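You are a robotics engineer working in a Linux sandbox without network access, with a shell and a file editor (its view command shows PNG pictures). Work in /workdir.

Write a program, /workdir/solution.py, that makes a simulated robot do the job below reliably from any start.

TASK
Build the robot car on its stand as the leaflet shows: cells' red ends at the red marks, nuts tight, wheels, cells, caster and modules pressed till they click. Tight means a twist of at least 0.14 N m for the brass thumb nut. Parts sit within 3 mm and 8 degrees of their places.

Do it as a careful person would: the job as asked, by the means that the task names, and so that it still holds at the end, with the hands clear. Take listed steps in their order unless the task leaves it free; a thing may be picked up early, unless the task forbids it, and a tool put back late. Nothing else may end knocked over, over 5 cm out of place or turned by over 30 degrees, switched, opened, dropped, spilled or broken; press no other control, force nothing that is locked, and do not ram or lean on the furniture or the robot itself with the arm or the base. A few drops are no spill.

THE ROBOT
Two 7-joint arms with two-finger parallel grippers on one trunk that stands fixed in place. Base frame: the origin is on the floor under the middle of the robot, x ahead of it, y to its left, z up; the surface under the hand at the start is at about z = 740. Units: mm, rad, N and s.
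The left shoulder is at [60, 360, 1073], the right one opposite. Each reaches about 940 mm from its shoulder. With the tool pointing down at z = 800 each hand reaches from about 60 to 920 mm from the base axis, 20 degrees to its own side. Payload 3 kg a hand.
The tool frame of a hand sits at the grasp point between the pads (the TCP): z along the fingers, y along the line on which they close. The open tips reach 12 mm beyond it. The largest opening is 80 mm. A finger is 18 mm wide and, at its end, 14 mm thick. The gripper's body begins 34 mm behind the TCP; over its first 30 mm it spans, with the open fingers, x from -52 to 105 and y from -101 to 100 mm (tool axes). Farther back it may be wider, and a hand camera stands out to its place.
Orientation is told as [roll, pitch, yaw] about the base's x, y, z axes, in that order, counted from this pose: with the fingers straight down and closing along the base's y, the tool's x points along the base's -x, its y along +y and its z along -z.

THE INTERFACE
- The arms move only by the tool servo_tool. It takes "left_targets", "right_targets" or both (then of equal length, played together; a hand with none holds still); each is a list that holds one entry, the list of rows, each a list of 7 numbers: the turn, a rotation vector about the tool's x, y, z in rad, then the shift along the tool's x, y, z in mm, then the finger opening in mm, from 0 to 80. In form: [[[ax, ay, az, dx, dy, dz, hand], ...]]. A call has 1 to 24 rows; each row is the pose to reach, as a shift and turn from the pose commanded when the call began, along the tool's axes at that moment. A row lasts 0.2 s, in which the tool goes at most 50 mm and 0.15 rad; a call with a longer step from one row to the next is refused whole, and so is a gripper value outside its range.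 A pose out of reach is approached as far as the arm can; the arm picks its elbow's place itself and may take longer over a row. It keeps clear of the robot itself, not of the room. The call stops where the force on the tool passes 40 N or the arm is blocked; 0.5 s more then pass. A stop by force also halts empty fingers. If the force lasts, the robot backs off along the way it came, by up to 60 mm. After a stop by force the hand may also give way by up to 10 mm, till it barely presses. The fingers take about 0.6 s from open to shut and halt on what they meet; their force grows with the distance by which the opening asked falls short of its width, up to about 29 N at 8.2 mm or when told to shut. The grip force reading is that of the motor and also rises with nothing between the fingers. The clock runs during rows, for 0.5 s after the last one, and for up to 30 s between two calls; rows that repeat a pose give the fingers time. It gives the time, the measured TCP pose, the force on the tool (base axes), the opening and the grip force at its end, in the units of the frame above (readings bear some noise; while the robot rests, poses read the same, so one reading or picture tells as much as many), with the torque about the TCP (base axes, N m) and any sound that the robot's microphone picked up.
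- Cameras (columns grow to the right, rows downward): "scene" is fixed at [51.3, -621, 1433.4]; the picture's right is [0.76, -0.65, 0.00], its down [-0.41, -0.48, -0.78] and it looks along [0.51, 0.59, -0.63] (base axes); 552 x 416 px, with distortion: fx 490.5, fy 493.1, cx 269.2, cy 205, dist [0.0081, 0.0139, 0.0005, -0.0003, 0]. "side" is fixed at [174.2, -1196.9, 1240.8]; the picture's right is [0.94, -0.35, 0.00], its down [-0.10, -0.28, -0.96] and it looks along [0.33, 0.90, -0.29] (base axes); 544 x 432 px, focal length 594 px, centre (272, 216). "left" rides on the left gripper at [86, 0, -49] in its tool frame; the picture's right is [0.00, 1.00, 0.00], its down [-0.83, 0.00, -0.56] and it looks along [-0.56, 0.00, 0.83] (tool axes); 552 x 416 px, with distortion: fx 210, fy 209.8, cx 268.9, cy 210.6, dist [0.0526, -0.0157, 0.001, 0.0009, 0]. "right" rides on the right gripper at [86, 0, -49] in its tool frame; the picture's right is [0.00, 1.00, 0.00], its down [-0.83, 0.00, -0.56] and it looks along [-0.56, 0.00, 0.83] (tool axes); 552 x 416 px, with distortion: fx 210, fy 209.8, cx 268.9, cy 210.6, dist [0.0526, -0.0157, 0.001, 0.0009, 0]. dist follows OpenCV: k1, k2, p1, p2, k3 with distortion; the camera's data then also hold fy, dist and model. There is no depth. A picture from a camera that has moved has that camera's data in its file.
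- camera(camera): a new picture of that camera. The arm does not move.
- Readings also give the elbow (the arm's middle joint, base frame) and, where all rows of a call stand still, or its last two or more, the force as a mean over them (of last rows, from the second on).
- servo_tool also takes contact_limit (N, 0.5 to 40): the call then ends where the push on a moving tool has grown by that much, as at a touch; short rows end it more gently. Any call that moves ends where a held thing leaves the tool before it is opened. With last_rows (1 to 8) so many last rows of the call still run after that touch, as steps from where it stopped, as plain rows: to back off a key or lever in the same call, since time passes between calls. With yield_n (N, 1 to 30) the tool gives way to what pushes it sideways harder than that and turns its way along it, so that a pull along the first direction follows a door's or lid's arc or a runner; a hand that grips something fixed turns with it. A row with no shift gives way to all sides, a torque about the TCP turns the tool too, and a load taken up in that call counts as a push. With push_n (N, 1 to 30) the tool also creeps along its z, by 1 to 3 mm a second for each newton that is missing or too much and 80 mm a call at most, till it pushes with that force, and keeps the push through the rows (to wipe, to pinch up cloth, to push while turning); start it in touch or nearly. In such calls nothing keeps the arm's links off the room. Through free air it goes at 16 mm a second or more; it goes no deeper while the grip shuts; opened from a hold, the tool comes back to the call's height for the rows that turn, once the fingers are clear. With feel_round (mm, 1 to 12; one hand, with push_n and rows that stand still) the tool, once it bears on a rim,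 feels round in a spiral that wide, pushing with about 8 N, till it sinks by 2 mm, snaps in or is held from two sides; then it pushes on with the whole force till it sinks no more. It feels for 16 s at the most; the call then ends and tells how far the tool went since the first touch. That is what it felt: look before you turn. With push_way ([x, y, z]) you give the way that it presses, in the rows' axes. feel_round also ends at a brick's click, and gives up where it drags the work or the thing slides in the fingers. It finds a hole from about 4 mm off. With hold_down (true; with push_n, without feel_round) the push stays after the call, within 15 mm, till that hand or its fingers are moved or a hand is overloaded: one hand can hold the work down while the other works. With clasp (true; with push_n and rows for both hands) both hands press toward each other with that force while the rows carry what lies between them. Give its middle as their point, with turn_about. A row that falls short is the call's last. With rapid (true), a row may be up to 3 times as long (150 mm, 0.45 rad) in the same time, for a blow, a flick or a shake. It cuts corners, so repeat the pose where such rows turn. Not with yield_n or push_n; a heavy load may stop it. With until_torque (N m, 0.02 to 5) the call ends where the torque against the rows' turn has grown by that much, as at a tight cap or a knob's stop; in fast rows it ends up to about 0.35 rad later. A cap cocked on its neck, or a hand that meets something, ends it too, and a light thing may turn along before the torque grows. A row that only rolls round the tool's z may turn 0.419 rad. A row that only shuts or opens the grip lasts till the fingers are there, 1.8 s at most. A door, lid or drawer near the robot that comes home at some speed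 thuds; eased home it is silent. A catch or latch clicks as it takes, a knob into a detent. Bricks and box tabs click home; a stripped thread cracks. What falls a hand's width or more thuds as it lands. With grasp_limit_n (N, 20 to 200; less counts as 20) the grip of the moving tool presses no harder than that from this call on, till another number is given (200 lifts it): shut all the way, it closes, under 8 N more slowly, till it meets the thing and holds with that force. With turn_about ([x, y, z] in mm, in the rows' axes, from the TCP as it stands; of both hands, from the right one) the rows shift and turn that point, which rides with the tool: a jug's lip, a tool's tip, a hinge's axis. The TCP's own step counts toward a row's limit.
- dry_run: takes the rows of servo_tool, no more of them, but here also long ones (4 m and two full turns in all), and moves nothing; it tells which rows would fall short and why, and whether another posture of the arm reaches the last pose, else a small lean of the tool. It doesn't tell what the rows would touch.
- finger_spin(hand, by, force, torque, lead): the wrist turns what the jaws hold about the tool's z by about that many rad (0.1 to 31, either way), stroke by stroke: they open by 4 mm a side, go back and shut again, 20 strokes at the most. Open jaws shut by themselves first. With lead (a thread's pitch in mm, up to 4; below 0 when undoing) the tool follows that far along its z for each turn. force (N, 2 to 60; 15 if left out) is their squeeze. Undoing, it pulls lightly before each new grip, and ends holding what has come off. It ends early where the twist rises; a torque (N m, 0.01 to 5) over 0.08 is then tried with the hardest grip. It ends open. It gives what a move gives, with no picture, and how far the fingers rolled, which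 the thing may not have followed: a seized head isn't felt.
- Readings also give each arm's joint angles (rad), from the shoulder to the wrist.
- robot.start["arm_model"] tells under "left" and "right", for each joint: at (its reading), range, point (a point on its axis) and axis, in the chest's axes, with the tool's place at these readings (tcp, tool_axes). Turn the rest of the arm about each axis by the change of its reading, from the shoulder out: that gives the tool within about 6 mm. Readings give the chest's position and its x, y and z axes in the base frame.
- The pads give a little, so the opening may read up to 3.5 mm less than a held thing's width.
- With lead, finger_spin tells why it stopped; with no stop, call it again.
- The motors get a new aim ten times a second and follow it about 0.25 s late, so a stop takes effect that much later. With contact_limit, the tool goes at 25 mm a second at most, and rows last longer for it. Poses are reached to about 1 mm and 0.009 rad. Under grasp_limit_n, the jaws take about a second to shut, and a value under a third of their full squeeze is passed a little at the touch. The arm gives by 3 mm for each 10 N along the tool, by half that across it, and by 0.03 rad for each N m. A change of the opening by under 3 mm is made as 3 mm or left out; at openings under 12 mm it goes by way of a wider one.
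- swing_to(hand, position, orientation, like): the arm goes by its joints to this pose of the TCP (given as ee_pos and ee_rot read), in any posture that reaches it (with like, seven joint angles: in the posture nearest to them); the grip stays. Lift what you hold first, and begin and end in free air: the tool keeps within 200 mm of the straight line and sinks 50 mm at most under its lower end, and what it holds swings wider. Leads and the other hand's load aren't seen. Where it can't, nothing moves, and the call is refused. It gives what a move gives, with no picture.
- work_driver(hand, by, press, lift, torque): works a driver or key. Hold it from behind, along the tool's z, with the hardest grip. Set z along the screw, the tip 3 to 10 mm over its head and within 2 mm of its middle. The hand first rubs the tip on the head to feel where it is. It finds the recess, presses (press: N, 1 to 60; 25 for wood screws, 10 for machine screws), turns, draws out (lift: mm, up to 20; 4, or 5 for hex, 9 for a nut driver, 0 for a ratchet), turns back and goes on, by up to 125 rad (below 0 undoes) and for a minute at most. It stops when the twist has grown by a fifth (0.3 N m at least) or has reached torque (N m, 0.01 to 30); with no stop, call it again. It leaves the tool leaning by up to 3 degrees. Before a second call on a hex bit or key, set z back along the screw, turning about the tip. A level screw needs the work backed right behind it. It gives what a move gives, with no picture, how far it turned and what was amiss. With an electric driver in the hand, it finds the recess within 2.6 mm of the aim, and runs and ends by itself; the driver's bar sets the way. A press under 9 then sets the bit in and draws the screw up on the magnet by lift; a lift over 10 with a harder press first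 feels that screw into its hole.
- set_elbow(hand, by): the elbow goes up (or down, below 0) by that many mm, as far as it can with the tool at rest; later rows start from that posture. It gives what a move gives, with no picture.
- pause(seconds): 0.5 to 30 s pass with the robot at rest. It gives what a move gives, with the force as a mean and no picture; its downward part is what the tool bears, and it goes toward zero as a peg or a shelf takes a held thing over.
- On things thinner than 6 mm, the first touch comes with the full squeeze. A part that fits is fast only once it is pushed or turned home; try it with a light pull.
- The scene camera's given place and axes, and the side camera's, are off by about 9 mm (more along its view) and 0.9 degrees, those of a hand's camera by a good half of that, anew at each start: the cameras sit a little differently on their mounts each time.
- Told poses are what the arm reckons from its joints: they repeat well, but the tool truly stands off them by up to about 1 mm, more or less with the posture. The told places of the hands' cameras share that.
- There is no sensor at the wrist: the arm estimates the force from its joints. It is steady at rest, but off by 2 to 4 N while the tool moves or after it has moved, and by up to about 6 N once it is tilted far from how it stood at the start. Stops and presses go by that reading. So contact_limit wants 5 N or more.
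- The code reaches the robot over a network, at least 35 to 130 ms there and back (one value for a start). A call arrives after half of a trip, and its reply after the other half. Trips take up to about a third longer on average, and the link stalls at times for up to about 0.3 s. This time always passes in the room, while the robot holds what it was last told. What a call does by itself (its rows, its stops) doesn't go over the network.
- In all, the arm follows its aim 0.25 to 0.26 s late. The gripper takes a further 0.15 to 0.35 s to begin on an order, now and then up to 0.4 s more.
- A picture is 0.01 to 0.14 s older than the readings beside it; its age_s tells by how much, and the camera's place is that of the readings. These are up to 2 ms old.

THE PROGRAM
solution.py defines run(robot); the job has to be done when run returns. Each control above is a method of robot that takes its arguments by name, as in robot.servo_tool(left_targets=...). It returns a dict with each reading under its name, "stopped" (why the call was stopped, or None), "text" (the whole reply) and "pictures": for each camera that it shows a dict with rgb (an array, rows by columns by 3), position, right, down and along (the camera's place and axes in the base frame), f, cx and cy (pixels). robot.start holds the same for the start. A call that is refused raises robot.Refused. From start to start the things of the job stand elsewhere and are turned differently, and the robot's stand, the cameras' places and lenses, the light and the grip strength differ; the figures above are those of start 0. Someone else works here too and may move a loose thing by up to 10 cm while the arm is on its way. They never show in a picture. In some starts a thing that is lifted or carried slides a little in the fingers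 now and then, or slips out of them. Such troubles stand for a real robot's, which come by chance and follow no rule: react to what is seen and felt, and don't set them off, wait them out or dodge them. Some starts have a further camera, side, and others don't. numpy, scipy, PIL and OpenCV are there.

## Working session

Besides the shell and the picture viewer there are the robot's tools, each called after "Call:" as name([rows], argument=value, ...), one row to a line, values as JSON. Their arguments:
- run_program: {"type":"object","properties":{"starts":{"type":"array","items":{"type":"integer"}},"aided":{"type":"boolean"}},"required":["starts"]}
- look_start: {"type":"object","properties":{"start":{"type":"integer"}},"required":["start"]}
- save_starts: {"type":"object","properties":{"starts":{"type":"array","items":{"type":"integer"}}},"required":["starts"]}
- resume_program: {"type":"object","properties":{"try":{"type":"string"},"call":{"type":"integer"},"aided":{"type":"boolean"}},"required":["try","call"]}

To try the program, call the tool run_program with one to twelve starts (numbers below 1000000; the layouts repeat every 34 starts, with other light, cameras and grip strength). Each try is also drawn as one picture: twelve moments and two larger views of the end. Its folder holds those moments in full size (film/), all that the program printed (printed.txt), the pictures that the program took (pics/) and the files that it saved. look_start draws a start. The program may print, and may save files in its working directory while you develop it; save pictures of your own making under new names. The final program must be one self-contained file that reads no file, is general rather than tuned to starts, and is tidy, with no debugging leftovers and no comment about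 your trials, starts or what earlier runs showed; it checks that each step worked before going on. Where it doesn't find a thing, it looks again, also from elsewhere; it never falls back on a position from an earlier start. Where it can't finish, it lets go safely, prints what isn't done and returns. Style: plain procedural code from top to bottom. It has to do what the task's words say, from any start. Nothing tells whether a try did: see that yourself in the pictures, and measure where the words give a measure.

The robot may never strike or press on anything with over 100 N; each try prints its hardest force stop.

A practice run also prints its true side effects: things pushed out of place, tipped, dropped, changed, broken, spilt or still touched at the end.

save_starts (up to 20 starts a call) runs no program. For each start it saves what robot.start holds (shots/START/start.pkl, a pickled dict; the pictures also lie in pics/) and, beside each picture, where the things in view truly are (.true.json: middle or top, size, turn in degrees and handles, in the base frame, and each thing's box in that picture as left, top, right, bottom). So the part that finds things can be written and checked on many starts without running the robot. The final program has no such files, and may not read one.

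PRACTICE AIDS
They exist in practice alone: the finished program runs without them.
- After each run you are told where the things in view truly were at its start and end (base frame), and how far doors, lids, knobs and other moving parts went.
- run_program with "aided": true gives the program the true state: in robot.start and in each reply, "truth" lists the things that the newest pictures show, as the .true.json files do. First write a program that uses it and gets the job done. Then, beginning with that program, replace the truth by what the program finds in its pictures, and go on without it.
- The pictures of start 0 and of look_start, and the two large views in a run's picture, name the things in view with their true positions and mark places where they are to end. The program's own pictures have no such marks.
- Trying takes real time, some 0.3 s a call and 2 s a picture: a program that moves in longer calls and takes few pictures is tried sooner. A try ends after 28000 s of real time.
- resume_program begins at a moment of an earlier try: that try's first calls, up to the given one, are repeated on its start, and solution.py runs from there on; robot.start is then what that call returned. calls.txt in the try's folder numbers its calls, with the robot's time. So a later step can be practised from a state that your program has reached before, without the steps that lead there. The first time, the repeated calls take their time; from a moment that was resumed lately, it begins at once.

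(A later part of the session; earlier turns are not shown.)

```bash
cd /workdir; cat src/h_track.py src/i_job.py dev/dbg.py dev/t17.py dev/t20.py dev/d0.py dev/sv.py
```

```text
# ---------------------------------------------------------------- keeping track of the things

COUNTS = {kind: 2 if kind in ("motor", "wheel", "cell", "lamp", "nut") else 1 for kind in KINDS}
STATIONS = [("right", 450, -130, 960, 0, 0), ("right", 450, -420, 960, 0, 0), ("right", 740, -420, 960, 0, 0),
            ("right", 700, -130, 980, 0, 10), ("right", 580, 0, 980, 0, 10),
            ("left", 450, 280, 960, 0, 0), ("left", 700, 260, 980, 0, 10), ("left", 640, 250, 960, 70, 10), ("left", 500, 250, 960, 90, 10)]


def middle_at(thing):
    return carry(thing["pose"], middle_of(MODELS[thing["kind"]]))


def drawn(things):
    return [(MODELS[thing["kind"]], thing["pose"]) for thing in things if thing["kind"] != "board" and thing["state"] not in ("held", "lost")]


def neighbours(world, thing):
    """The other things that may hide a thing or touch its outline."""
    near = cKDTree(cloud_of([thing])[::10])
    return drawn([other for other in world["things"] if other is not thing and near.query(cloud_of([other])[1::20])[0].min() < 50])


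def on_table(world, place):
    if "car" not in world:
        return 450 < place[0] < 900 and abs(place[1]) < 300
    x, y, _ = carry(inverse(world["car"]["pose"]), place)
    return room_gaps(world, np.r_[place[:2], TABLE + 10][None])[0] > -5 and place[0] > 250 and y > -600 and (abs(y) > 53 or abs(x + 24) > 88)


def settled(world, kind, pose):
    """A found pose, set to the way of resting that it is close to."""
    rest = min((rest for rest, _, _ in KINDS[kind][1]), key=lambda rest: tilt_between(kind, rest, pose))
    middle = carry(pose, middle_of(MODELS[kind]))
    floor = floor_at(world, kind, middle)
    if kind == "chassis":
        return frame(pose[:3, 3]) @ spin(Z, heading(pose[:2, 0]))
    if tilt_between(kind, rest, pose) > 7 or abs(carry(pose, SKINS[kind])[:, 2].min() - floor) > 3:
        return pose
    up = rest[2, :3]
    if kind in ROUND:
        axis = ROUND[kind]
        up = (up @ axis) * axis + length(np.cross(up, axis)) * np.cross(axis, np.cross(pose[2, :3], axis)) / length(np.cross(pose[2, :3], axis))
    pose = frame(turn=np.cross(pose[:3, :3] @ up, Z)) @ pose
    return resting(kind, pose, middle, 0, floor)


def find(world, kind, views, allowed, known, expected=None):
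    """The pose of a thing of a kind, if the views clearly show one outside what the known things cover."""
    frees = [clear_of(view, drawn(known)) for view in views]
    quality, pose = search(kind, views, frees, allowed, functools.partial(floor_at, world), expected)
    log("find", kind, quality)
    return settled(world, kind, pose) if quality > 0.5 else None


def take_stock(world, views):
    """Adds the things that are still unknown, as far as the views show them."""
    for kind, count in COUNTS.items():
        for _ in range(count - sum(thing["kind"] == kind for thing in world["things"])):
            pose = find(world, kind, views, functools.partial(on_table, world), world["things"])
            if pose is None:
                break
            thing = {"kind": kind, "pose": pose, "state": "fitted" if kind == "chassis" else "loose"}
            world["things"].append(thing)
            if kind == "chassis":
                world["car"] = thing
                world["leaflet"] = find_leaflet(views, [clear_of(view, drawn([thing])) for view in views], pose)
            if kind == "deck" and "board" not in world:
                world["board"] = {"kind": "board", "pose": pose, "state": "fixed"}
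                world["things"].append(world["board"])


def survey(world):
    """Looks the table over with both hands' cameras, and learns from the same pictures how these sit on the hands."""
    shots = {side: [] for side in world["arms"]}
    for side, x, y, z, yaw, pitch in STATIONS:
        arm = world["arms"][side]
        tool = shift(x, y, z) @ spin(Z, yaw) @ spin(Y, pitch) @ frame(turn=DOWN)
        swing(world, arm, postures(world, arm, tool[None], cloud_of([]), 0)[1][0])
        shots[side].append((picture_from(world, arm), arm["tool"]))
    views = []
    for side, arm in world["arms"].items():
        arm["mount"] = mount_from([picture for picture, _ in shots[side]], arm["opening"])[0]
        views += [view_of(picture, tool, arm["mount"], arm["opening"]) for picture, tool in shots[side]]
    take_stock(world, views)


def spot_again(world, thing, views, radius):
    """Looks for a loose thing within a radius of where it was. Tells whether it is there."""
    last = middle_at(thing)
    pose = find(world, thing["kind"], views, lambda place: length((place - last)[:2]) < radius,
                [other for other in world["things"] if other is not thing], thing["pose"])
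    if pose is not None:
        thing.update(pose=pose, state="loose")
    return pose is not None


def refine(world, thing, views, slack, sigmas=(1.5, 1.2, 1, 1)):
    """A thing's pose, fitted closely to the views, and how well it agrees with them."""
    return fit(MODELS[thing["kind"]], thing["pose"], views, slack, sigmas, neighbours(world, thing))


def locate_host(world, host, views):
    """Measures where the car and the part that takes the next one stand, as the working hand sees them."""
    fitted = [thing for thing in world["things"] if thing["state"] == "fitted"]
    base = next((thing for thing in fitted if thing["kind"] == "deck"), world["car"])
    pose, agreement = refine(world, base, views, (2, 2, 1.5, 0.3, 0.3, 0.7), (2, 1.5, 1.2, 1, 1))
    change = pose @ inverse(base["pose"])
    for thing in fitted:
        thing["pose"] = change @ thing["pose"]
    if host is not base:
        host["pose"], agreement = refine(world, host, views, (0.3, 0.3, 0.3, 0.4, 0.4, 0.4))
    return agreement


def locate_load(world, arm, views, slack, sigmas=(1.5, 1.2, 1, 1)):
    """Measures how the held part sits in the hand."""
    load = arm["load"]
    fitted = drawn([thing for thing in world["things"] if thing["state"] == "fitted"])
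    own = [dict(view, camera=arm["mount"], hand=view["hand"][:1]) for view in views]
    load["in hand"], agreement = fit(MODELS[load["kind"]], load["in hand"], own, slack, sigmas, prior=load["gripped"])
    return agreement


# ---------------------------------------------------------------- handling the parts

def pick(world, thing, plan):
    arm, kind = plan["arm"], thing["kind"]
    if arm["order"] != min(80, plan["width"] + 24):
        set_fingers(world, arm, plan["width"] + 24)
    swing(world, arm, plan["above"])
    views = [look(world, arm)]
    views += look_aside(world, arm, middle_at(thing))
    if not spot_again(world, thing, views, 25 + 0.3 * np.ptp(SKINS[kind], axis=0).max()):
        thing["state"] = "lost"
        raise Setback("it is not where it was")
    thing["pose"] = same_twin(kind, thing["pose"], plan["pose"])
    if gap_between(kind, thing["pose"], plan["pose"]) > 8:
        raise Setback("it lies otherwise than thought")
    thing["pose"], agreement = refine(world, thing, views, (2, 2, 1.5, 0.7, 0.7, 4))
    log("found", agreement, inverse(plan["pose"]) @ thing["pose"])
    arm["order"] = opening_for(kind, plan["width"])
    glide(world, arm, shift(z=22) @ thing["pose"] @ plan["grip"])
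    views.append(look(world, arm))
    before = thing["pose"]
    thing["pose"], agreement = refine(world, thing, views, (1, 1, 1, 0.7, 0.7, 2), (1.2, 1, 1))
    log("hover", agreement, inverse(before) @ thing["pose"])
    show(views, thing, neighbours(world, thing))
    goal = thing["pose"] @ plan["grip"]
    glide(world, arm, shift(z=16) @ goal)
    reply = glide(world, arm, goal, pace=4, contact_limit=7)
    log("down", reply["stopped"], inverse(goal) @ arm["tool"], arm["force"])
    if (arm["tool"] - goal)[2, 3] > 2:
        glide(world, arm, shift(z=RISE) @ goal)
        raise Setback("the fingers met something")
    in_hand = inverse(arm["tool"]) @ thing["pose"]
    set_fingers(world, arm, 0)
    log("shut", arm["opening"], plan["width"], inverse(goal) @ arm["tool"], arm["force"])
    if not -4.5 < arm["opening"] - plan["width"] < 1.5:
        set_fingers(world, arm, opening_for(kind, plan["width"]))
        glide(world, arm, shift(z=RISE) @ goal)
        raise Setback("the fingers did not take it as planned")
    ideal = inverse(plan["grip"])
    off = in_hand @ plan["grip"]
    gripped = frame(off[:3, 3] * (1, 0, 1), turn_of(off) * (0, 1, 0)) @ ideal
    thing.update({"state": "held", "in hand": gripped, "gripped": gripped})
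    arm["load"] = thing
    glide(world, arm, shift(z=15) @ arm["tool"], pace=8)
    glide(world, arm, shift(z=RISE) @ goal)


def let_go(world, arm, opening):
    thing, arm["load"] = arm["load"], None
    thing.update(pose=arm["tool"] @ thing["in hand"], state="loose")
    set_fingers(world, arm, opening)


def set_down(world, thing, plan):
    arm, kind = plan["arm"], thing["kind"]
    swing(world, arm, plan["over"])
    views = [look(world, arm)]
    agreement = locate_load(world, arm, views, (1, 0.5, 1, 1.5, 4, 1.5), (2, 1.5, 1.2, 1, 1))
    log("load", agreement, thing["in hand"] @ inverse(thing["gripped"]))
    show_load(views, arm)
    goal = plan["goal"] @ inverse(thing["in hand"])
    glide(world, arm, shift(z=6) @ goal)
    reply = glide(world, arm, shift(z=-0.3) @ goal, pace=1.2, contact_limit=5)
    log("set", reply["stopped"], (arm["tool"] - goal)[:3, 3], arm["force"])
    let_go(world, arm, opening_for(kind, plan["width"]))
    glide(world, arm, shift(z=20) @ arm["tool"], pace=8)
    glide(world, arm, shift(z=RISE) @ goal)
    thing["moved"] = True
    thing["pose"] = settled(world, kind, thing["pose"])
    views = [look(world, arm)]
    if not spot_again(world, thing, views, 40):
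        thing["state"] = "lost"
    show(views, thing, [])


def press(world, arm, way, goal):
    for force in (4, 8, 12, 16, 20, 25, 30):
        reply = play(world, arm, [[0, 0, 0, 0, 0, 0, arm["order"]]] * 7, push_n=force, push_way=(way @ arm["tool"][:3, :3]).tolist())
        log("  press", force, reply["stopped"], (arm["tool"] - goal)[:3, 3], arm["force"], arm["opening"])
        if "click" in reply["text"]:
            return True
    return False


def put_in(world, thing, step, plan):
    arm, kind, host, way = plan["arm"], thing["kind"], step["host"], step["way"]
    swing(world, arm, plan["over"])
    views = [look(world, arm)]
    views += look_aside(world, arm, seat_of(step)[:3, 3])
    for height in (step["depth"] + 5, step["depth"] + 2):
        before = host["pose"]
        agreement = locate_host(world, host, views)
        log("host", agreement, inverse(before) @ host["pose"])
        agreement = locate_load(world, arm, views, (0.7, 0.4, 0.7, 1.5, 3, 1.5), (2, 1.5, 1.2, 1, 1))
        log("load", agreement, thing["in hand"] @ inverse(thing["gripped"]))
        goal = host["pose"] @ plan["seat"] @ inverse(thing["in hand"])
        if way[2] == 0 and height > step["depth"] + 2:
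            glide(world, arm, frame(25 * Z - way * height) @ goal)
        glide(world, arm, frame(-way * height) @ goal, pace=20)
        if height > step["depth"] + 2:
            views.append(look(world, arm))
    show(views, host, neighbours(world, host))
    show_load(views, arm)
    log("aim", inverse(frame(-way * height) @ goal) @ arm["tool"], arm["force"])
    reply = glide(world, arm, frame(-way * step["short"]) @ goal, pace=1.5, contact_limit=6)
    log("in", reply["stopped"], (arm["tool"] - goal)[:3, 3], arm["force"])
    clicked = "click" in reply["text"]
    if not clicked and step["short"] < 2 and kind not in ("deck", "nut"):
        clicked = press(world, arm, way, goal)
    if kind == "nut":
        for k in range(4):
            reply = note(world, world["robot"].finger_spin(hand=arm["side"], by=20, force=15, torque=0.2, lead=2))
            log("spin", reply["text"][-420:], (arm["tool"] - goal)[:3, 3])
            if (arm["tool"] - goal)[2, 3] < 2:
                break
    let_go(world, arm, GRIPS[kind][2] + 4)
    if way[2] == 0:
        glide(world, arm, frame(-way * 12) @ arm["tool"], pace=8)
    glide(world, arm, shift(z=25) @ arm["tool"], pace=8)
    thing.update(pose=seat_of(step), state="fitted")
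    if not clicked and step["short"] >= 2:
        top = carry(seat_of(step), SKINS[kind])[:, 2].max()
        tool = frame(np.r_[goal[:2, 3], top + 12.3], goal[:3, :3])
        tool = hand_pose(np.r_[middle_at(thing)[:2], top + 8.9], Y * np.sign(goal[1, 1]), Z, 0)
        arm["order"] = 0
        glide(world, arm, shift(z=25) @ tool)
        set_fingers(world, arm, 0)
        show([look(world, arm)], thing, neighbours(world, thing))
        reply = glide(world, arm, tool, pace=2, contact_limit=6)
        log("touch", reply["stopped"], (arm["tool"] - tool)[:3, 3], arm["force"])
        clicked = "click" in reply["text"] or press(world, arm, way, tool)
        glide(world, arm, shift(z=25) @ tool, pace=8)
    glide(world, arm, shift(z=35) @ arm["tool"])
    set_fingers(world, arm, 80)
    views = [look(world, arm)]
    views += look_aside(world, arm, seat_of(step)[:3, 3])
    locate_host(world, host, views)
    thing["pose"] = seat_of(step)
    pose, agreement = refine(world, thing, views, (2, 2, 3, 3, 3, 3), (2, 1.5, 1.2, 1, 1))
    log("check", clicked, agreement, inverse(seat_of(step)) @ pose)
    show(views, thing, neighbours(world, thing))


def find_lost(world, thing):
    views = []
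    for distance in (200, 280):
        views.append(look_at(world, middle_at(thing), distance, views))
        if spot_again(world, thing, views, 180):
            return
    raise Setback("it can't be found")


def fit_part(world, step):
    """Takes a part to its seat, turning it over on the table first where that is needed."""
    loose = [thing for thing in world["things"] if thing["kind"] == step["kind"] and thing["state"] != "fitted"]
    if not loose:
        return None
    seat = seat_of(step)
    thing = min(loose, key=lambda thing: length(middle_at(thing) - seat[:3, 3]) + 10 * (thing["kind"] == "motor") * tilt_between("motor", thing["pose"], seat))
    for _ in range(6):
        try:
            if thing["state"] == "lost":
                find_lost(world, thing)
            plan = plan_move(world, thing, step)
            if plan is None:
                log("no plan")
                return None
            log_plan(step, plan)
            pick(world, thing, plan)
            if "goal" in plan:
                set_down(world, thing, plan)
            else:
                put_in(world, thing, step, plan)
                return thing
        except Setback as setback:
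            log("setback", setback)
    return None


def begin(robot):
    world = {"robot": robot, "arms": {side: arm_from(robot.start, side) for side in ("left", "right")}, "things": [], "done": {}}
    note(world, robot.start)
    survey(world)
    world["done"]["chassis"] = world["car"]
    return world


def run(robot):
    world = begin(robot)
    for step in leaflet_steps():
        if step["name"] in world["done"] or step["host"] not in world["done"]:
            continue
        checkpoint(world, step)
        step["host"] = world["done"][step["host"]]
        thing = fit_part(world, step)
        if thing:
            world["done"][step["name"]] = thing
    checkpoint(world, {"name": "end"})


# ================================================================ DEV ONLY
import pickle, time, json, os, glob, traceback
np.set_printoptions(precision=1, suppress=True, linewidth=200)
class D: calls = 0; n = 0; t = 0; name = 'start'; cpu0 = time.process_time(); real0 = time.time(); file = None; k = 0
def fmt(a):
    if isinstance(a, np.ndarray) and a.shape == (4, 4): return '[' + ' '.join(f'{v:.1f}' for v in a[:3, 3]) + ' | ' + ' '.join(f'{v:.1f}' for v in np.degrees(turn_of(a))) + ']'
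    if isinstance(a, np.ndarray): return '(' + ' '.join(f'{v:.1f}' for v in a.ravel()) + ')'
    if isinstance(a, float): return f'{a:.2f}'
    return str(a)
def log(*a):
    if D.file is None: D.file = open('log.txt', 'a')
    D.file.write(f'{D.calls} ' + ' '.join(fmt(x) for x in a) + '\n'); D.file.flush()
def lean_of(T): return np.degrees(np.arccos(np.clip(-T[2, 2], -1, 1))) * np.sign(-T[2, 0])
def log_plan(step, p):
    end = p['goal'] if 'goal' in p else step['host']['pose'] @ p['seat']
    log('PLAN', 'set' if 'goal' in p else 'fit', p['arm']['side'], f"lean {lean_of(p['pose'] @ p['grip']):.0f}>{lean_of(end @ p['grip']):.0f} w {p['width']} cost {p['cost']:.0f}", p['pose'][:3, 3], end[:3, 3])
def slim(v): return {'rgb': v['rgb'].astype(np.uint8), 'camera': v['camera'], 'lens': (v['lens']['matrix'], v['lens']['dist']), 'opening': v.get('opening'), 'hand': [(next((k for k, m in MODELS.items() if m is h[0]), None), h[1]) for h in v['hand']]}
def kind_of(m): return next(k for k, x in MODELS.items() if x is m)
def show(views, thing, others):
    D.n += 1; log('show', D.n)
    pickle.dump({'views': [slim(v) for v in views], 'items': [(thing['kind'], thing['pose'])] + [(kind_of(m), p) for m, p in others], 'name': D.name}, open(f'show{D.n:03d}.pk', 'wb'))
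def show_load(views, arm):
    show([dict(v, camera=arm['mount'], hand=v['hand'][:1]) for v in views], {'kind': arm['load']['kind'], 'pose': arm['load']['in hand']}, [])
_view_of = view_of
def view_of(picture, tool, mount, opening): return dict(_view_of(picture, tool, mount, opening), opening=opening)
_take_stock = take_stock
def take_stock(world, views):
    D.n += 1; pickle.dump({'views': [slim(v) for v in views], 'items': [], 'name': 'stock'}, open(f'show{D.n:03d}.pk', 'wb'))
    _take_stock(world, views); log('stock', D.n, {k: c - sum(t['kind'] == k for t in world['things']) for k, c in COUNTS.items() if c != sum(t['kind'] == k for t in world['things'])})
class Stop(BaseException): pass
def checkpoint(world, step):
    D.name = step['name']; D.k += 1
    log(f'=== {D.name} t={D.t:.0f} cpu={time.process_time() - D.cpu0:.0f} real={time.time() - D.real0:.0f}')
    pickle.dump(({k: v for k, v in world.items() if k != 'robot'}, D.t, D.calls), open(f'world_{D.calls:04d}.pk', 'wb'))
    if CONFIG.get('until') == D.name: raise Stop()
class Spy:
    def __init__(s, robot): s.robot = robot; s.start = robot.start; s.Refused = robot.Refused
    def __getattr__(s, name):
        def call(**kw):
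            t0 = time.time()
            try: r = getattr(s.robot, name)(**kw)
            except s.Refused as e: log('REFUSED', name, str(e)[:300]); D.calls += CONFIG.get('count_refused', 0); raise
            D.calls += 1; D.t = r.get('t', D.t)
            with open('texts.txt', 'a') as f: f.write(f"{D.calls} {name} real={time.time() - t0:.1f} pics={list(r.get('pictures', {}))} { {k: v for k, v in kw.items() if 'targets' not in k and k not in ('like', 'position', 'orientation')} } {r.get('text')!r}\n")
            if r.get('stopped') and 'contact_limit' not in kw: log('STOPPED', name, r['stopped'])
            for line in (r.get('text') or '').split('\n'):
                if any(w in line.lower() for w in ('sound', 'click', 'thud', 'heard', 'microphone')): log('SOUND', line[:200])
            return r
        return call
CONFIG = json.load(open('/workdir/dev/config.json'))
_begin, _run, _steps = begin, run, leaflet_steps
def leaflet_steps(): return [s for s in _steps() if s['name'] not in CONFIG.get('skip', [])]
def begin(robot):
    if robot.start['t'] < 0.5: return _begin(robot)
    best = None
    for folder in CONFIG['resume']:
        for f in glob.glob(f'/workdir/runs/{folder}/world_*.pk'):
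            w, t, calls = pickle.load(open(f, 'rb'))
            e = abs(t - robot.start['t']) + sum(np.abs(a['joints'] - robot.start[h + '_joint angles']).sum() * 100 for h, a in w['arms'].items())
            if best is None or e < best[0]: best = (e, w, calls, f)
    log('resumed', best[3], best[0]); w = best[1]; D.calls = best[2]; D.t = robot.start['t']; w['robot'] = robot; note(w, robot.start); return w
def run(robot):
    try: _run(Spy(robot))
    except Stop: pass
    except Exception: log(traceback.format_exc()); print(traceback.format_exc()[-700:])
    log(f'END t={D.t:.0f} cpu={time.process_time() - D.cpu0:.0f} real={time.time() - D.real0:.0f}')
from d0 import *
for s in map(int,sys.argv[1:]):
    w=mkworld(s);named={'chassis':w['car']};out=[];t0=time.time()
    for st in leaflet_steps():
        st['host']=named[st['host']];seat=seat_of(st);c=[t for t in w['things'] if t['kind']==st['kind'] and t['state']=='loose']
        if not c: out.append(st['name']+' none');continue
        th=min(c,key=lambda t:length(t['pose'][:3,3]-seat[:3,3])+(10*tilt_between('motor',t['pose'],seat) if t['kind']=='motor' else 0));txt=st['name'].replace('left ','L').replace('right ','R')[:5]
        for a in range(3):
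            t=time.time();p=plan_move(w,th,st)
            if p is None: txt+=' FAIL';break
            le=lambda T:np.degrees(np.arccos(-T[2,2]))*np.sign(-T[2,0])
            if 'goal' in p:
                txt+=f" {p['arm']['side'][0]}{le(p['pose']@p['grip']):.0f}>{le(p['goal']@p['grip']):.0f}[{p['cost']:.0f}]"
                th['pose']=resting(th['kind'],p['rest'],p['goal'][:2,3],0,740);y=max(range(0,360,5),key=lambda y:np.trace((spin(Z,y)@p['rest']@inverse(p['goal']))[:3,:3]));th['pose']=resting(th['kind'],p['rest'],p['goal'][:2,3],y,740);th['moved']=1
            else: txt+=f" {p['arm']['side'][0].upper()}{le(p['pose']@p['grip']):.0f}>{le(st['host']['pose']@p['seat']@p['grip']):.0f}[{p['cost']:.0f}]";break
        th['pose']=seat;th['state']='fitted';named[st['name']]=th;out.append(txt)
    print(s,'; '.join(out),f'T={time.time()-t0:.0f}',flush=True)
# survey check on all layouts -> wS.pkl
from sv import *
NAME={'motor':'gear motor','deck':'upper deck','cell':'lithium cell','caster':'ball caster','wheel':'car wheel','nut':'brass thumb nut','controller':'car controller','servo':'steering servo','lamp':'headlamp','buzzer':'car buzzer','radio':'radio module'}
def survey_views(s): return V(s,'survey') if s<12 else shown(f'0{12 if s<23 else 13}_start{s}',1)[0]
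def fresh(s):
    st=pickle.load(open(f'/workdir/shots/{s}/start.pkl','rb'));w={'arms':{h:arm_from(st,h) for h in('left','right')},'things':[]}
    for a in w['arms'].values(): a.update(joints=a['parked'].copy(),opening=80.,tool=chain(a,a['parked'][None])[0][0])
    return w
def world_of(s):
    w=fresh(s);d=pickle.load(open(f'/workdir/dev/w{s}.pkl','rb'));w.update(d);return w
def errors(w,s):
    out=[]
    for t in w['things']:
        if t['kind'] in NAME:
            e=min(length(middle_at(t)-x['centre']) for x in truth(s) if x['name']==NAME[t['kind']])
            if e>4.5: out.append(f"{t['kind']} {e:.0f}")
    out+=[f'MISSING {k}' for k,c in COUNTS.items() if c!=sum(t['kind']==k for t in w['things'])]
    return out
if __name__=='__main__':
  for s in map(int,sys.argv[1:]):
    LOG.clear();w=fresh(s);t0=time.time();take_stock(w,survey_views(s));print(s,', '.join(errors(w,s)),'| low:',' '.join(f'{a[1]} {a[2]:.2f}' for a in LOG if a[2]<.7),f'T={time.time()-t0:.0f}',flush=True)
    pickle.dump({k:v for k,v in w.items() if k!='arms'},open(f'w{s}.pkl','wb'))
import sys,glob,pickle,time,json
for f in sorted(glob.glob('/workdir/src/*.py')): exec(compile(open(f).read(),f,'exec'))
LOG=[]
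def log(*a): LOG.append(a)
np.set_printoptions(precision=2,suppress=True,linewidth=170)
N=frame((86,0,-49),Rotation.from_matrix(np.array([[0,1,0],[-.8268,0,-.5625],[-.5625,0,.8268]]).T).as_matrix())
def load(s,pat):
    return [pickle.load(open(f,'rb')) for f in sorted(glob.glob(f'/workdir/runs/010_start{s}/*{pat}.pkl'))]
def truth(s): return json.load(open(f'/workdir/shots/{s%34}/pics/000_scene.true.json'))['things']
from scipy.spatial.transform import Rotation as Rot
MOUNTS=pickle.load(open('/workdir/dev/mounts.pkl','rb'))
def V(s,pat): return [dict(view_of(p,frame(*p['tool']),MOUNTS[s,p['hand']],p['gap']),p=p) for p in load(s,pat)]
def tile(ims,out,W=1900):
    rows=[];cur=[]
    for i in ims:
        if cur and sum(c.shape[1] for c in cur)+i.shape[1]>W: rows.append(cur);cur=[]
        cur.append(i)
    rows.append(cur);R=[]
    W=max(sum(c.shape[1] for c in r) for r in rows)
    for r in rows:
        h=max(c.shape[0] for c in r);a=np.zeros((h,W,3),np.uint8);x=0
        for c in r: a[:c.shape[0],x:x+c.shape[1]]=c;x+=c.shape[1]
        R.append(a)
    cv2.imwrite('/workdir/v/'+out+'.png',np.vstack(R))
def overlay(v,things,z=4,margin=10,win=None,text=None,lines=True):
    lens=v['lens'];items=items_in(v,*things[0],things[1:])
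    if win is None: win=window_of(lens,carry(items[0][1],corners_of(items[0][0])),margin)
    img=v['rgb'][win[1]:win[3],win[0]:win[2]]
    if not img.size: return np.zeros((10,10,3),np.uint8)
    img=(255*(np.clip(cv2.resize(img,None,fx=z,fy=z,interpolation=cv2.INTER_CUBIC),0,255)/255)**0.7).astype(np.uint8)
    ys,xs=np.mgrid[:img.shape[0],:img.shape[1]]
    uv=np.stack([(xs+0.5+0.5)/z-0.5+win[0],(ys+0.5+0.5)/z-0.5+win[1]],-1)
    fl=cv2.undistortPoints(uv.reshape(-1,1,2),lens['matrix'],lens['dist']).reshape(1,*xs.shape,2)
    M=lens['matrix'].copy();M[:2,2]=(M[:2,2]-win[:2]+0.5)*z-0.5;M[0,0]*=z;M[1,1]*=z
    L=dict(matrix=M,dist=lens['dist'],rays=np.stack([fl[...,0],fl[...,1],np.ones(fl.shape[:3])]).astype(np.float32),size=np.array(xs.shape[::-1]))
    lab=draw(L,items,np.r_[0,0,L['size']],1)['label'][0]
    e=np.zeros(lab.shape,bool);e[1:]|=lab[1:]!=lab[:-1];e[:,1:]|=lab[:,1:]!=lab[:,:-1]
    if lines: img[e]=(img[e]*0.35+np.array([0,255,60])*0.65).astype(np.uint8)
    img=img[::-1,::-1,::-1].copy()
    if text: cv2.putText(img,text,(2,11),0,.38,(0,0,0),3);cv2.putText(img,text,(2,11),0,.38,(0,255,255),1)
    return img
def mkworld(s):
    st=pickle.load(open(f'/workdir/shots/{s}/start.pkl','rb'));arms={h:arm_from(st,h) for h in('left','right')}
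    th=[{'kind':k,'pose':T,'state':'fixed' if k=='chassis' else 'loose'} for k,T in pickle.load(open(f'/workdir/dev/things{s}.pkl','rb'))]
    th.append({'kind':'board','pose':th[1]['pose'].copy(),'state':'fixed'})
    w={'arms':arms,'things':th,'car':th[0],'leaflet':pickle.load(open(f'/workdir/dev/leaf{s}.pkl','rb'))}
    w['board']=th[-1]
    th[1]['pose']=settled({},'deck',th[1]['pose']);th[-1]['pose']=th[1]['pose'].copy()
    for t in th[:-1]: t['pose']=settled(w,t['kind'],t['pose'])
    for h,a in arms.items():
        a['opening']=80.;a['tool']=frame((330,330*a['sign'],1080),np.diag([-1.,1,-1]));a['joints']=solve_joints(a,a['tool'][None],a['at'][None])[0][0]
    return w
# sv.py folder n[:views] ... [-z zoom] [-m margin] [-raw]
from d0 import *
def unslim(v):
    M,dist=v['lens'];lens=lens_of({'f':M[0,0],'fy':M[1,1],'cx':M[0,2],'cy':M[1,2],'dist':dist,'rgb':v['rgb']})
    hand=[(MODELS[k] if k else finger_models(round(v['opening'],1)),p) for k,p in v['hand']]
    free=np.ones(v['rgb'].shape[:2],bool);free[int(project(lens,carry(v['hand'][0][1],(18,0,-37)))[0,1]):]=False
    return {'lens':lens,'rgb':v['rgb'].astype(np.float32),'camera':v['camera'],'hand':hand,'open':free,'opening':v['opening']}
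def shown(folder,n):
    d=pickle.load(open(f'/workdir/runs/{folder}/show{int(n):03d}.pk','rb'))
    return [unslim(v) for v in d['views']],d['items'],d['name']
if __name__=='__main__':
    a=sys.argv[2:];z=3;m=14;raw=False;ims=[]
    if '-z' in a: i=a.index('-z');z=int(a[i+1]);del a[i:i+2]
    if '-m' in a: i=a.index('-m');m=int(a[i+1]);del a[i:i+2]
    if '-raw' in a: a.remove('-raw');raw=True
    for x in a:
        folder=sys.argv[1]
        if '/' in x: folder,x=x.split('/')
        n,_,sel=x.partition(':');vs,items,name=shown(folder,n)
        for k,v in enumerate(vs):
            if sel and str(k) not in sel: continue
            ims.append(overlay(v,[(MODELS[kk],p) for kk,p in items],z,m,text=f'{n}:{k} {name}',lines=not raw))
    tile(ims,'s',1500)
```

View /workdir/start0/pics/000_scene.png

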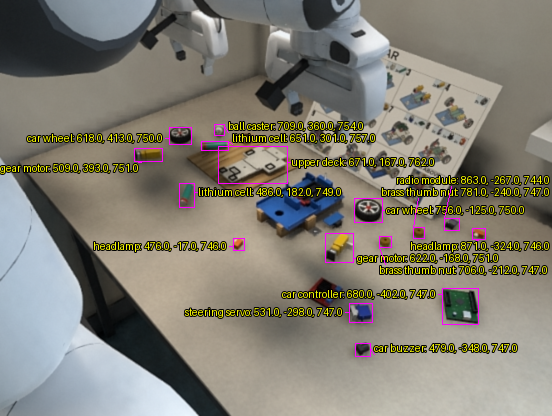

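```bash
cd /workdir; cat runs/011_start6/log.txt | cut -c1-170; ls runs/011_start6 | head -80; cat shots/6/pics/000_scene.true.json | head -c 1500
```

```text
28 === caster t=36 cpu=20 real=60
28 PLAN fit left lean 0>0 w 17.9 cost 4 (709.1 234.7 764.4) (588.0 -20.8 766.2)
35 found 0.86 [-0.5 0.8 1.2 | 0.4 0.2 -3.1]
37 hover 0.86 [-0.1 0.1 -0.0 | 0.8 0.2 -2.1]
37 show 1
39 down None [-0.1 -0.9 -0.3 | -0.3 -0.1 0.4] (-2.1 -0.7 -2.7)
40 shut 16.80 17.90 [-0.0 -0.8 -0.3 | -0.3 -0.1 0.4] (-2.2 -0.6 -2.6)
49 host 0.74 [0.4 0.8 0.7 | -0.0 -0.2 0.1]
49 load 0.74 [-0.3 -0.3 -0.2 | -0.7 -0.9 -3.3]
51 host 0.71 [-0.1 0.1 0.1 | -0.1 -0.0 0.0]
51 load 0.73 [0.0 -0.4 -0.4 | -0.9 -1.1 -5.4]
52 show 2
52 show 3
52 aim [-0.2 -0.2 0.5 | 0.4 -0.2 0.4] (0.4 0.7 -2.6)
53 in None (0.4 -0.1 1.5) (-0.6 -0.2 -0.3)
54   press 4 None (0.9 -0.5 1.3) (-1.4 0.2 3.9) 16.80
55   press 8 None (0.9 -0.6 1.5) (-1.8 0.8 7.7) 16.80
56   press 12 None (1.1 -0.7 1.4) (-3.3 2.1 11.6) 16.80
57 SOUND heard: snap
57   press 16 None (1.3 -0.7 0.3) (-5.6 2.9 16.9) 16.80
58   press 20 None (1.4 -0.8 0.3) (-4.3 2.3 18.3) 16.80
59   press 25 None (1.5 -1.0 0.0) (-6.9 4.4 24.1) 16.80
60   press 30 None (1.5 -1.8 -0.6) (-9.9 6.4 30.7) 16.80
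68 check False 0.80 [0.6 -0.2 -0.1 | 0.3 -0.4 -3.1]
68 show 4
68 === left cell t=114 cpu=26 real=134
68 PLAN fit left lean -0>0 w 17.8 cost 6 (632.1 234.8 754.8) (680.9 -7.2 776.4)
75 found 0.63 [-0.4 2.2 1.3 | -0.5 2.2 1.2]
77 hover 0.65 [-0.1 -0.0 0.3 | -1.0 0.2 -0.0]
77 show 5
79 down None [0.0 -0.4 -0.4 | 0.2 0.3 0.2] (0.2 0.4 -2.8)
80 shut 16.80 17.80 [0.1 -0.4 -0.4 | 0.2 -0.2 0.2] (-1.0 0.6 -2.4)
88 host 0.78 [0.8 -0.4 -0.4 | -0.1 0.1 0.1]
88 load 0.68 [-0.8 -0.6 0.4 | -0.7 0.0 0.5]
90 host 0.78 [-0.0 -0.0 -0.2 | 0.1 0.1 -0.1]
90 load 0.67 [-0.5 -0.7 0.3 | -1.5 0.2 0.7]
91 show 6
91 show 7
91 aim [-0.7 -0.1 -1.1 | 0.1 -0.0 -0.0] (-1.7 -1.7 -2.8)
92 in stopped in row 6 (left hand): the force on the tool changed by as much as was asked; the commanded pose now lies on the row's line, as far along as the tool got (0.
97 show 8
98 touch stopped in row 13 (left hand): the force on the tool changed by as much as was asked; the commanded pose now lies on the row's line, as far along as the tool got
99 SOUND heard: snap
99   press 4 None (0.8 -0.1 1.3) (0.2 -0.6 2.6) 0.00
100   press 8 None (1.3 -0.5 0.0) (-2.0 0.9 8.0) 0.00
101   press 12 None (1.7 -0.9 -0.1) (-3.4 1.8 11.9) 0.00
102   press 16 None (1.8 -1.0 -0.2) (-4.7 2.9 17.0) 0.00
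103   press 20 None (1.6 -1.2 -0.3) (-6.3 3.9 20.6) 0.00
104   press 25 None (1.7 -1.3 -0.3) (-8.2 5.1 24.6) 0.00
105   press 30 None (1.7 -1.4 -0.4) (-10.4 6.5 29.9) 0.00
112 check False 0.79 [1.3 -0.1 0.4 | -11.7 -0.2 1.1]
112 show 9
112 === right cell t=178 cpu=31 real=200
112 PLAN fit left lean -0>15 w 17.8 cost 8 (416.9 242.0 748.9) (681.4 -32.3 776.2)
119 found 0.60 [-0.0 0.2 -0.1 | -0.5 0.6 0.3]
121 hover 0.64 [-0.0 0.1 0.4 | -0.8 0.0 0.2]
121 show 10
123 down None [-0.4 -0.4 -0.1 | -0.1 -0.0 0.1] (0.2 -0.2 -2.7)
124 shut 16.80 17.80 [-0.4 -0.5 0.1 | -0.1 -0.0 0.1] (0.1 -0.2 -2.8)
132 host 0.76 [0.2 -0.2 0.1 | 0.2 -0.1 -0.2]
132 load 0.78 [-0.9 -0.5 0.2 | -1.9 -0.9 0.1]
134 host 0.76 [-0.1 0.0 -0.1 | 0.1 0.2 0.1]
134 load 0.73 [-0.4 -0.6 -0.1 | -2.4 -0.6 0.1]
135 show 11
135 show 12
135 aim [-0.0 0.1 0.4 | -0.3 -0.3 0.1] (0.2 -0.3 -2.2)
136 in None (0.0 -0.0 10.5) (0.2 -1.0 -1.9)
141 show 13
142 touch stopped in row 13 (left hand): the force on the tool changed by as much as was asked; the commanded pose now lies on the row's line, as far along as the tool go
143   press 4 None (0.2 -0.5 4.0) (-1.8 -0.9 3.0) 0.00
144 SOUND heard: snap
144   press 8 None (0.5 -0.9 -0.5) (-4.1 1.0 8.9) 0.00
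145   press 12 None (0.9 -1.3 -0.6) (-5.3 1.8 12.8) 0.00
146   press 16 None (1.3 -1.4 -0.5) (-5.8 0.7 17.3) 0.00
147   press 20 None (1.5 -1.5 -0.6) (-7.7 1.8 20.8) 0.00
148   press 25 None (1.6 -1.7 -0.6) (-9.5 2.9 24.6) 0.00
149   press 30 None (1.6 -1.9 -0.7) (-12.7 5.0 31.6) 0.00
156 check False 0.69 [1.5 -0.3 -0.1 | 10.5 -0.5 0.9]
156 show 14
156 === left motor t=243 cpu=37 real=275
156 PLAN fit left lean 0>-0 w 19 cost 7 (522.0 334.9 751.2) (686.9 19.9 777.9)
163 found 0.65 [0.4 -0.2 -1.9 | 1.0 -1.9 0.3]
165 hover 0.54 [0.1 0.0 -0.3 | 0.5 -0.5 0.0]
165 show 15
167 down None [-0.2 -0.0 0.4 | 0.0 0.0 -0.1] (0.1 0.0 -1.6)
168 shut 0.00 19 [-0.2 -0.0 0.4 | 0.1 0.0 0.3] (-0.3 0.1 -1.2)
170 setback the fingers did not take it as planned
170 PLAN fit left lean 3>-0 w 19 cost 8 (522.5 334.6 749.0) (686.9 19.9 777.9)
177 setback it is not where it was
180 PLAN fit left lean -7>0 w 19 cost 12 (455.8 314.8 754.5) (686.9 19.9 777.9)
186 setback it lies otherwise than thought
186 PLAN fit left lean 0>-0 w 19 cost 9 (439.7 318.6 751.2) (686.9 19.9 777.9)
192 found 0.63 [0.4 0.4 -1.7 | 0.6 -1.7 0.4]
194 hover 0.64 [0.1 -0.1 -0.3 | -0.7 -0.6 0.2]
194 show 16
196 down None [-0.1 0.7 0.7 | -0.2 0.2 0.2] (0.5 -1.3 -2.2)
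197 shut 18.50 19 [-0.0 0.8 0.7 | -0.2 0.2 0.2] (0.6 -1.2 -2.2)
205 host 0.79 [0.1 -0.1 -0.3 | 0.0 0.1 -0.1]
205 load 0.54 [-0.5 -0.3 0.1 | -0.2 0.6 -0.1]
207 host 0.78 [0.1 -0.0 0.0 | 0.0 -0.0 0.0]
207 load 0.53 [-0.6 -0.5 0.1 | -0.5 0.5 0.1]
208 show 17
208 show 18
208 aim [-0.1 0.5 -0.5 | 0.2 0.0 0.3] (-0.2 -0.5 -3.8)
209 in None (0.2 0.0 3.8) (-0.6 -0.5 -2.9)
214 show 19
215 touch None (0.0 -0.5 -0.0) (0.6 0.2 -0.8)
216   press 4 None (0.5 -0.9 -0.3) (-1.1 1.1 4.3) 0.00
217   press 8 None (0.5 -0.9 -0.3) (-1.3 1.3 7.6) 0.00
218   press 12 None (0.9 -1.2 -0.4) (-3.7 2.6 13.1) 0.00
219   press 16 None (1.4 -1.3 -0.3) (-4.2 3.1 16.1) 0.00
220   press 20 None (1.8 -1.4 -0.3) (-4.9 2.0 19.1) 0.00
221   press 25 None (2.1 -1.6 -0.4) (-6.1 2.6 25.5) 0.00
222   press 30 None (2.1 -1.7 -0.4) (-7.9 3.4 29.4) 0.00
229 check False 0.69 [-0.0 0.3 -1.3 | -0.8 -3.0 0.4]
229 show 20
229 === right motor t=347 cpu=51 real=381
229 PLAN fit left lean 0>-0 w 19 cost 7 (613.4 -163.7 751.2) (687.8 -58.0 777.6)
236 found 0.66 [1.0 -0.7 2.6 | -0.5 3.5 -0.7]
238 hover 0.65 [-0.0 0.0 0.0 | -0.4 -0.4 0.1]
238 show 21
240 down None [0.6 -0.1 0.6 | -0.1 0.3 -0.2] (1.3 -1.3 -1.9)
241 shut 18.50 19 [0.6 -0.2 -0.7 | -0.1 0.2 -0.2] (1.1 -0.8 -1.2)
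249 host 0.73 [0.3 -0.4 0.3 | -0.1 0.0 -0.0]
249 load 0.53 [-1.1 -0.4 1.2 | -0.9 0.8 0.1]
251 host 0.73 [-0.1 0.0 -0.3 | 0.1 -0.1 0.1]
251 load 0.47 [-2.7 -0.4 2.1 | -0.7 1.5 -0.1]
252 show 22
252 show 23
252 aim [0.1 0.4 -0.8 | -0.3 -0.1 0.3] (0.1 -0.3 -3.4)
253 in stopped in row 6 (left hand): the force on the tool changed by as much as was asked; the commanded pose now lies on the row's line, as far along as the tool got (-
258 show 24
259 touch stopped in row 10 (left hand): the force on the tool changed by as much as was asked; the commanded pose now lies on the row's line, as far along as the tool go
260   press 4 None (0.5 -0.2 11.2) (-0.4 0.9 4.5) 0.00
261   press 8 None (0.6 -0.3 11.2) (-1.0 1.4 6.8) 0.00
262   press 12 None (1.1 -0.7 11.2) (-3.2 2.8 13.4) 0.00
263   press 16 None (1.3 -0.9 11.2) (-2.0 2.4 16.1) 0.00
264   press 20 None (1.7 -1.4 10.9) (-3.6 3.4 19.3) 0.00
265   press 25 None (1.9 -1.6 10.9) (-6.7 3.7 24.4) 0.00
266   press 30 None (1.9 -1.8 10.9) (-6.1 3.7 28.8) 0.00
273 check False 0.50 [-0.5 0.6 -1.0 | -1.0 0.9 -0.5]
273 show 25
273 === left wheel t=410 cpu=59 real=446
273 END t=410 cpu=59 real=446
calls.txt
film
film.png
log.txt
pics
printed.txt
show001.pk
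show002.pk
show003.pk
show004.pk
show005.pk
show006.pk
show007.pk
show008.pk
show009.pk
show010.pk
show011.pk
show012.pk
show013.pk
show014.pk
show015.pk
show016.pk
show017.pk
show018.pk
show019.pk
show020.pk
show021.pk
show022.pk
show023.pk
show024.pk
show025.pk
solution.py
texts.txt
world_0028.pk
world_0068.pk
world_0112.pk
world_0156.pk
world_0229.pk
world_0273.pk
{"time_s": 0.0, "things": [{"name": "gear motor", "centre": [524.0, 342.0, 751.0], "size": [64.0, 22.0, 33.0], "yaw": -15.0, "tilt": 90, "foot_top_z": [740.0, 762.0], "box": [166, 156, 191, 168]}, {"name": "gear motor", "centre": [618.0, -169.0, 751.0], "size": [64.0, 22.0, 33.0], "yaw": 33.0, "tilt": 90, "foot_top_z": [740.0, 762.0], "box": [291, 253, 318, 282]}, {"name": "upper deck", "centre": [647.0, 124.0, 762.0], "size": [104.0, 170.0, 9.0], "yaw": -90.0, "tilt": 0, "foot_top_z": [758.0, 767.0], "box": [218, 170, 291, 203]}, {"name": "lithium cell", "centre": [417.0, 243.0, 749.0], "size": [18.0, 65.0, 18.0], "yaw": -150.0, "tilt": 0, "foot_top_z": [740.0, 758.0], "box": [137, 183, 162, 198]}, {"name": "lithium cell", "centre": [632.0, 234.0, 756.0], "size": [18.0, 65.0, 18.0], "yaw": -25.0, "tilt": 2, "foot_top_z": [746.0, 767.0], "box": [227, 159, 234, 178]}, {"name": "ball caster", "centre": [709.0, 234.0, 765.0], "size": [28.0, 28.0, 35.0], "yaw": -90.0, "tilt": 0, "foot_top_z": [748.0, 783.0], "box": [253, 152, 263, 161]}, {"name": "car wheel", "centre": [847.0, 378.0, 750.0], "size": [58.0, 58.0, 20.0], "yaw": 8.0, "tilt": 0, "foot_top_z": [740.0, 760.0], "box": [268, 123, 288, 138]}, {"name": "car wheel", "centre": [713.0, -135.0, 750.0], "size": [58.0, 58.0, 20.0], "yaw": -14.0, "tilt": 0, "foot_top_z": [740.0, 760.0], "box": [322, 232, 350, 257]}, {"name": "brass thumb nut", "centre": [776.0,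 -204.0, 747.0], "size": [21.0, 21.0, 14.0], "yaw": 115.0, "tilt": 0, 
```

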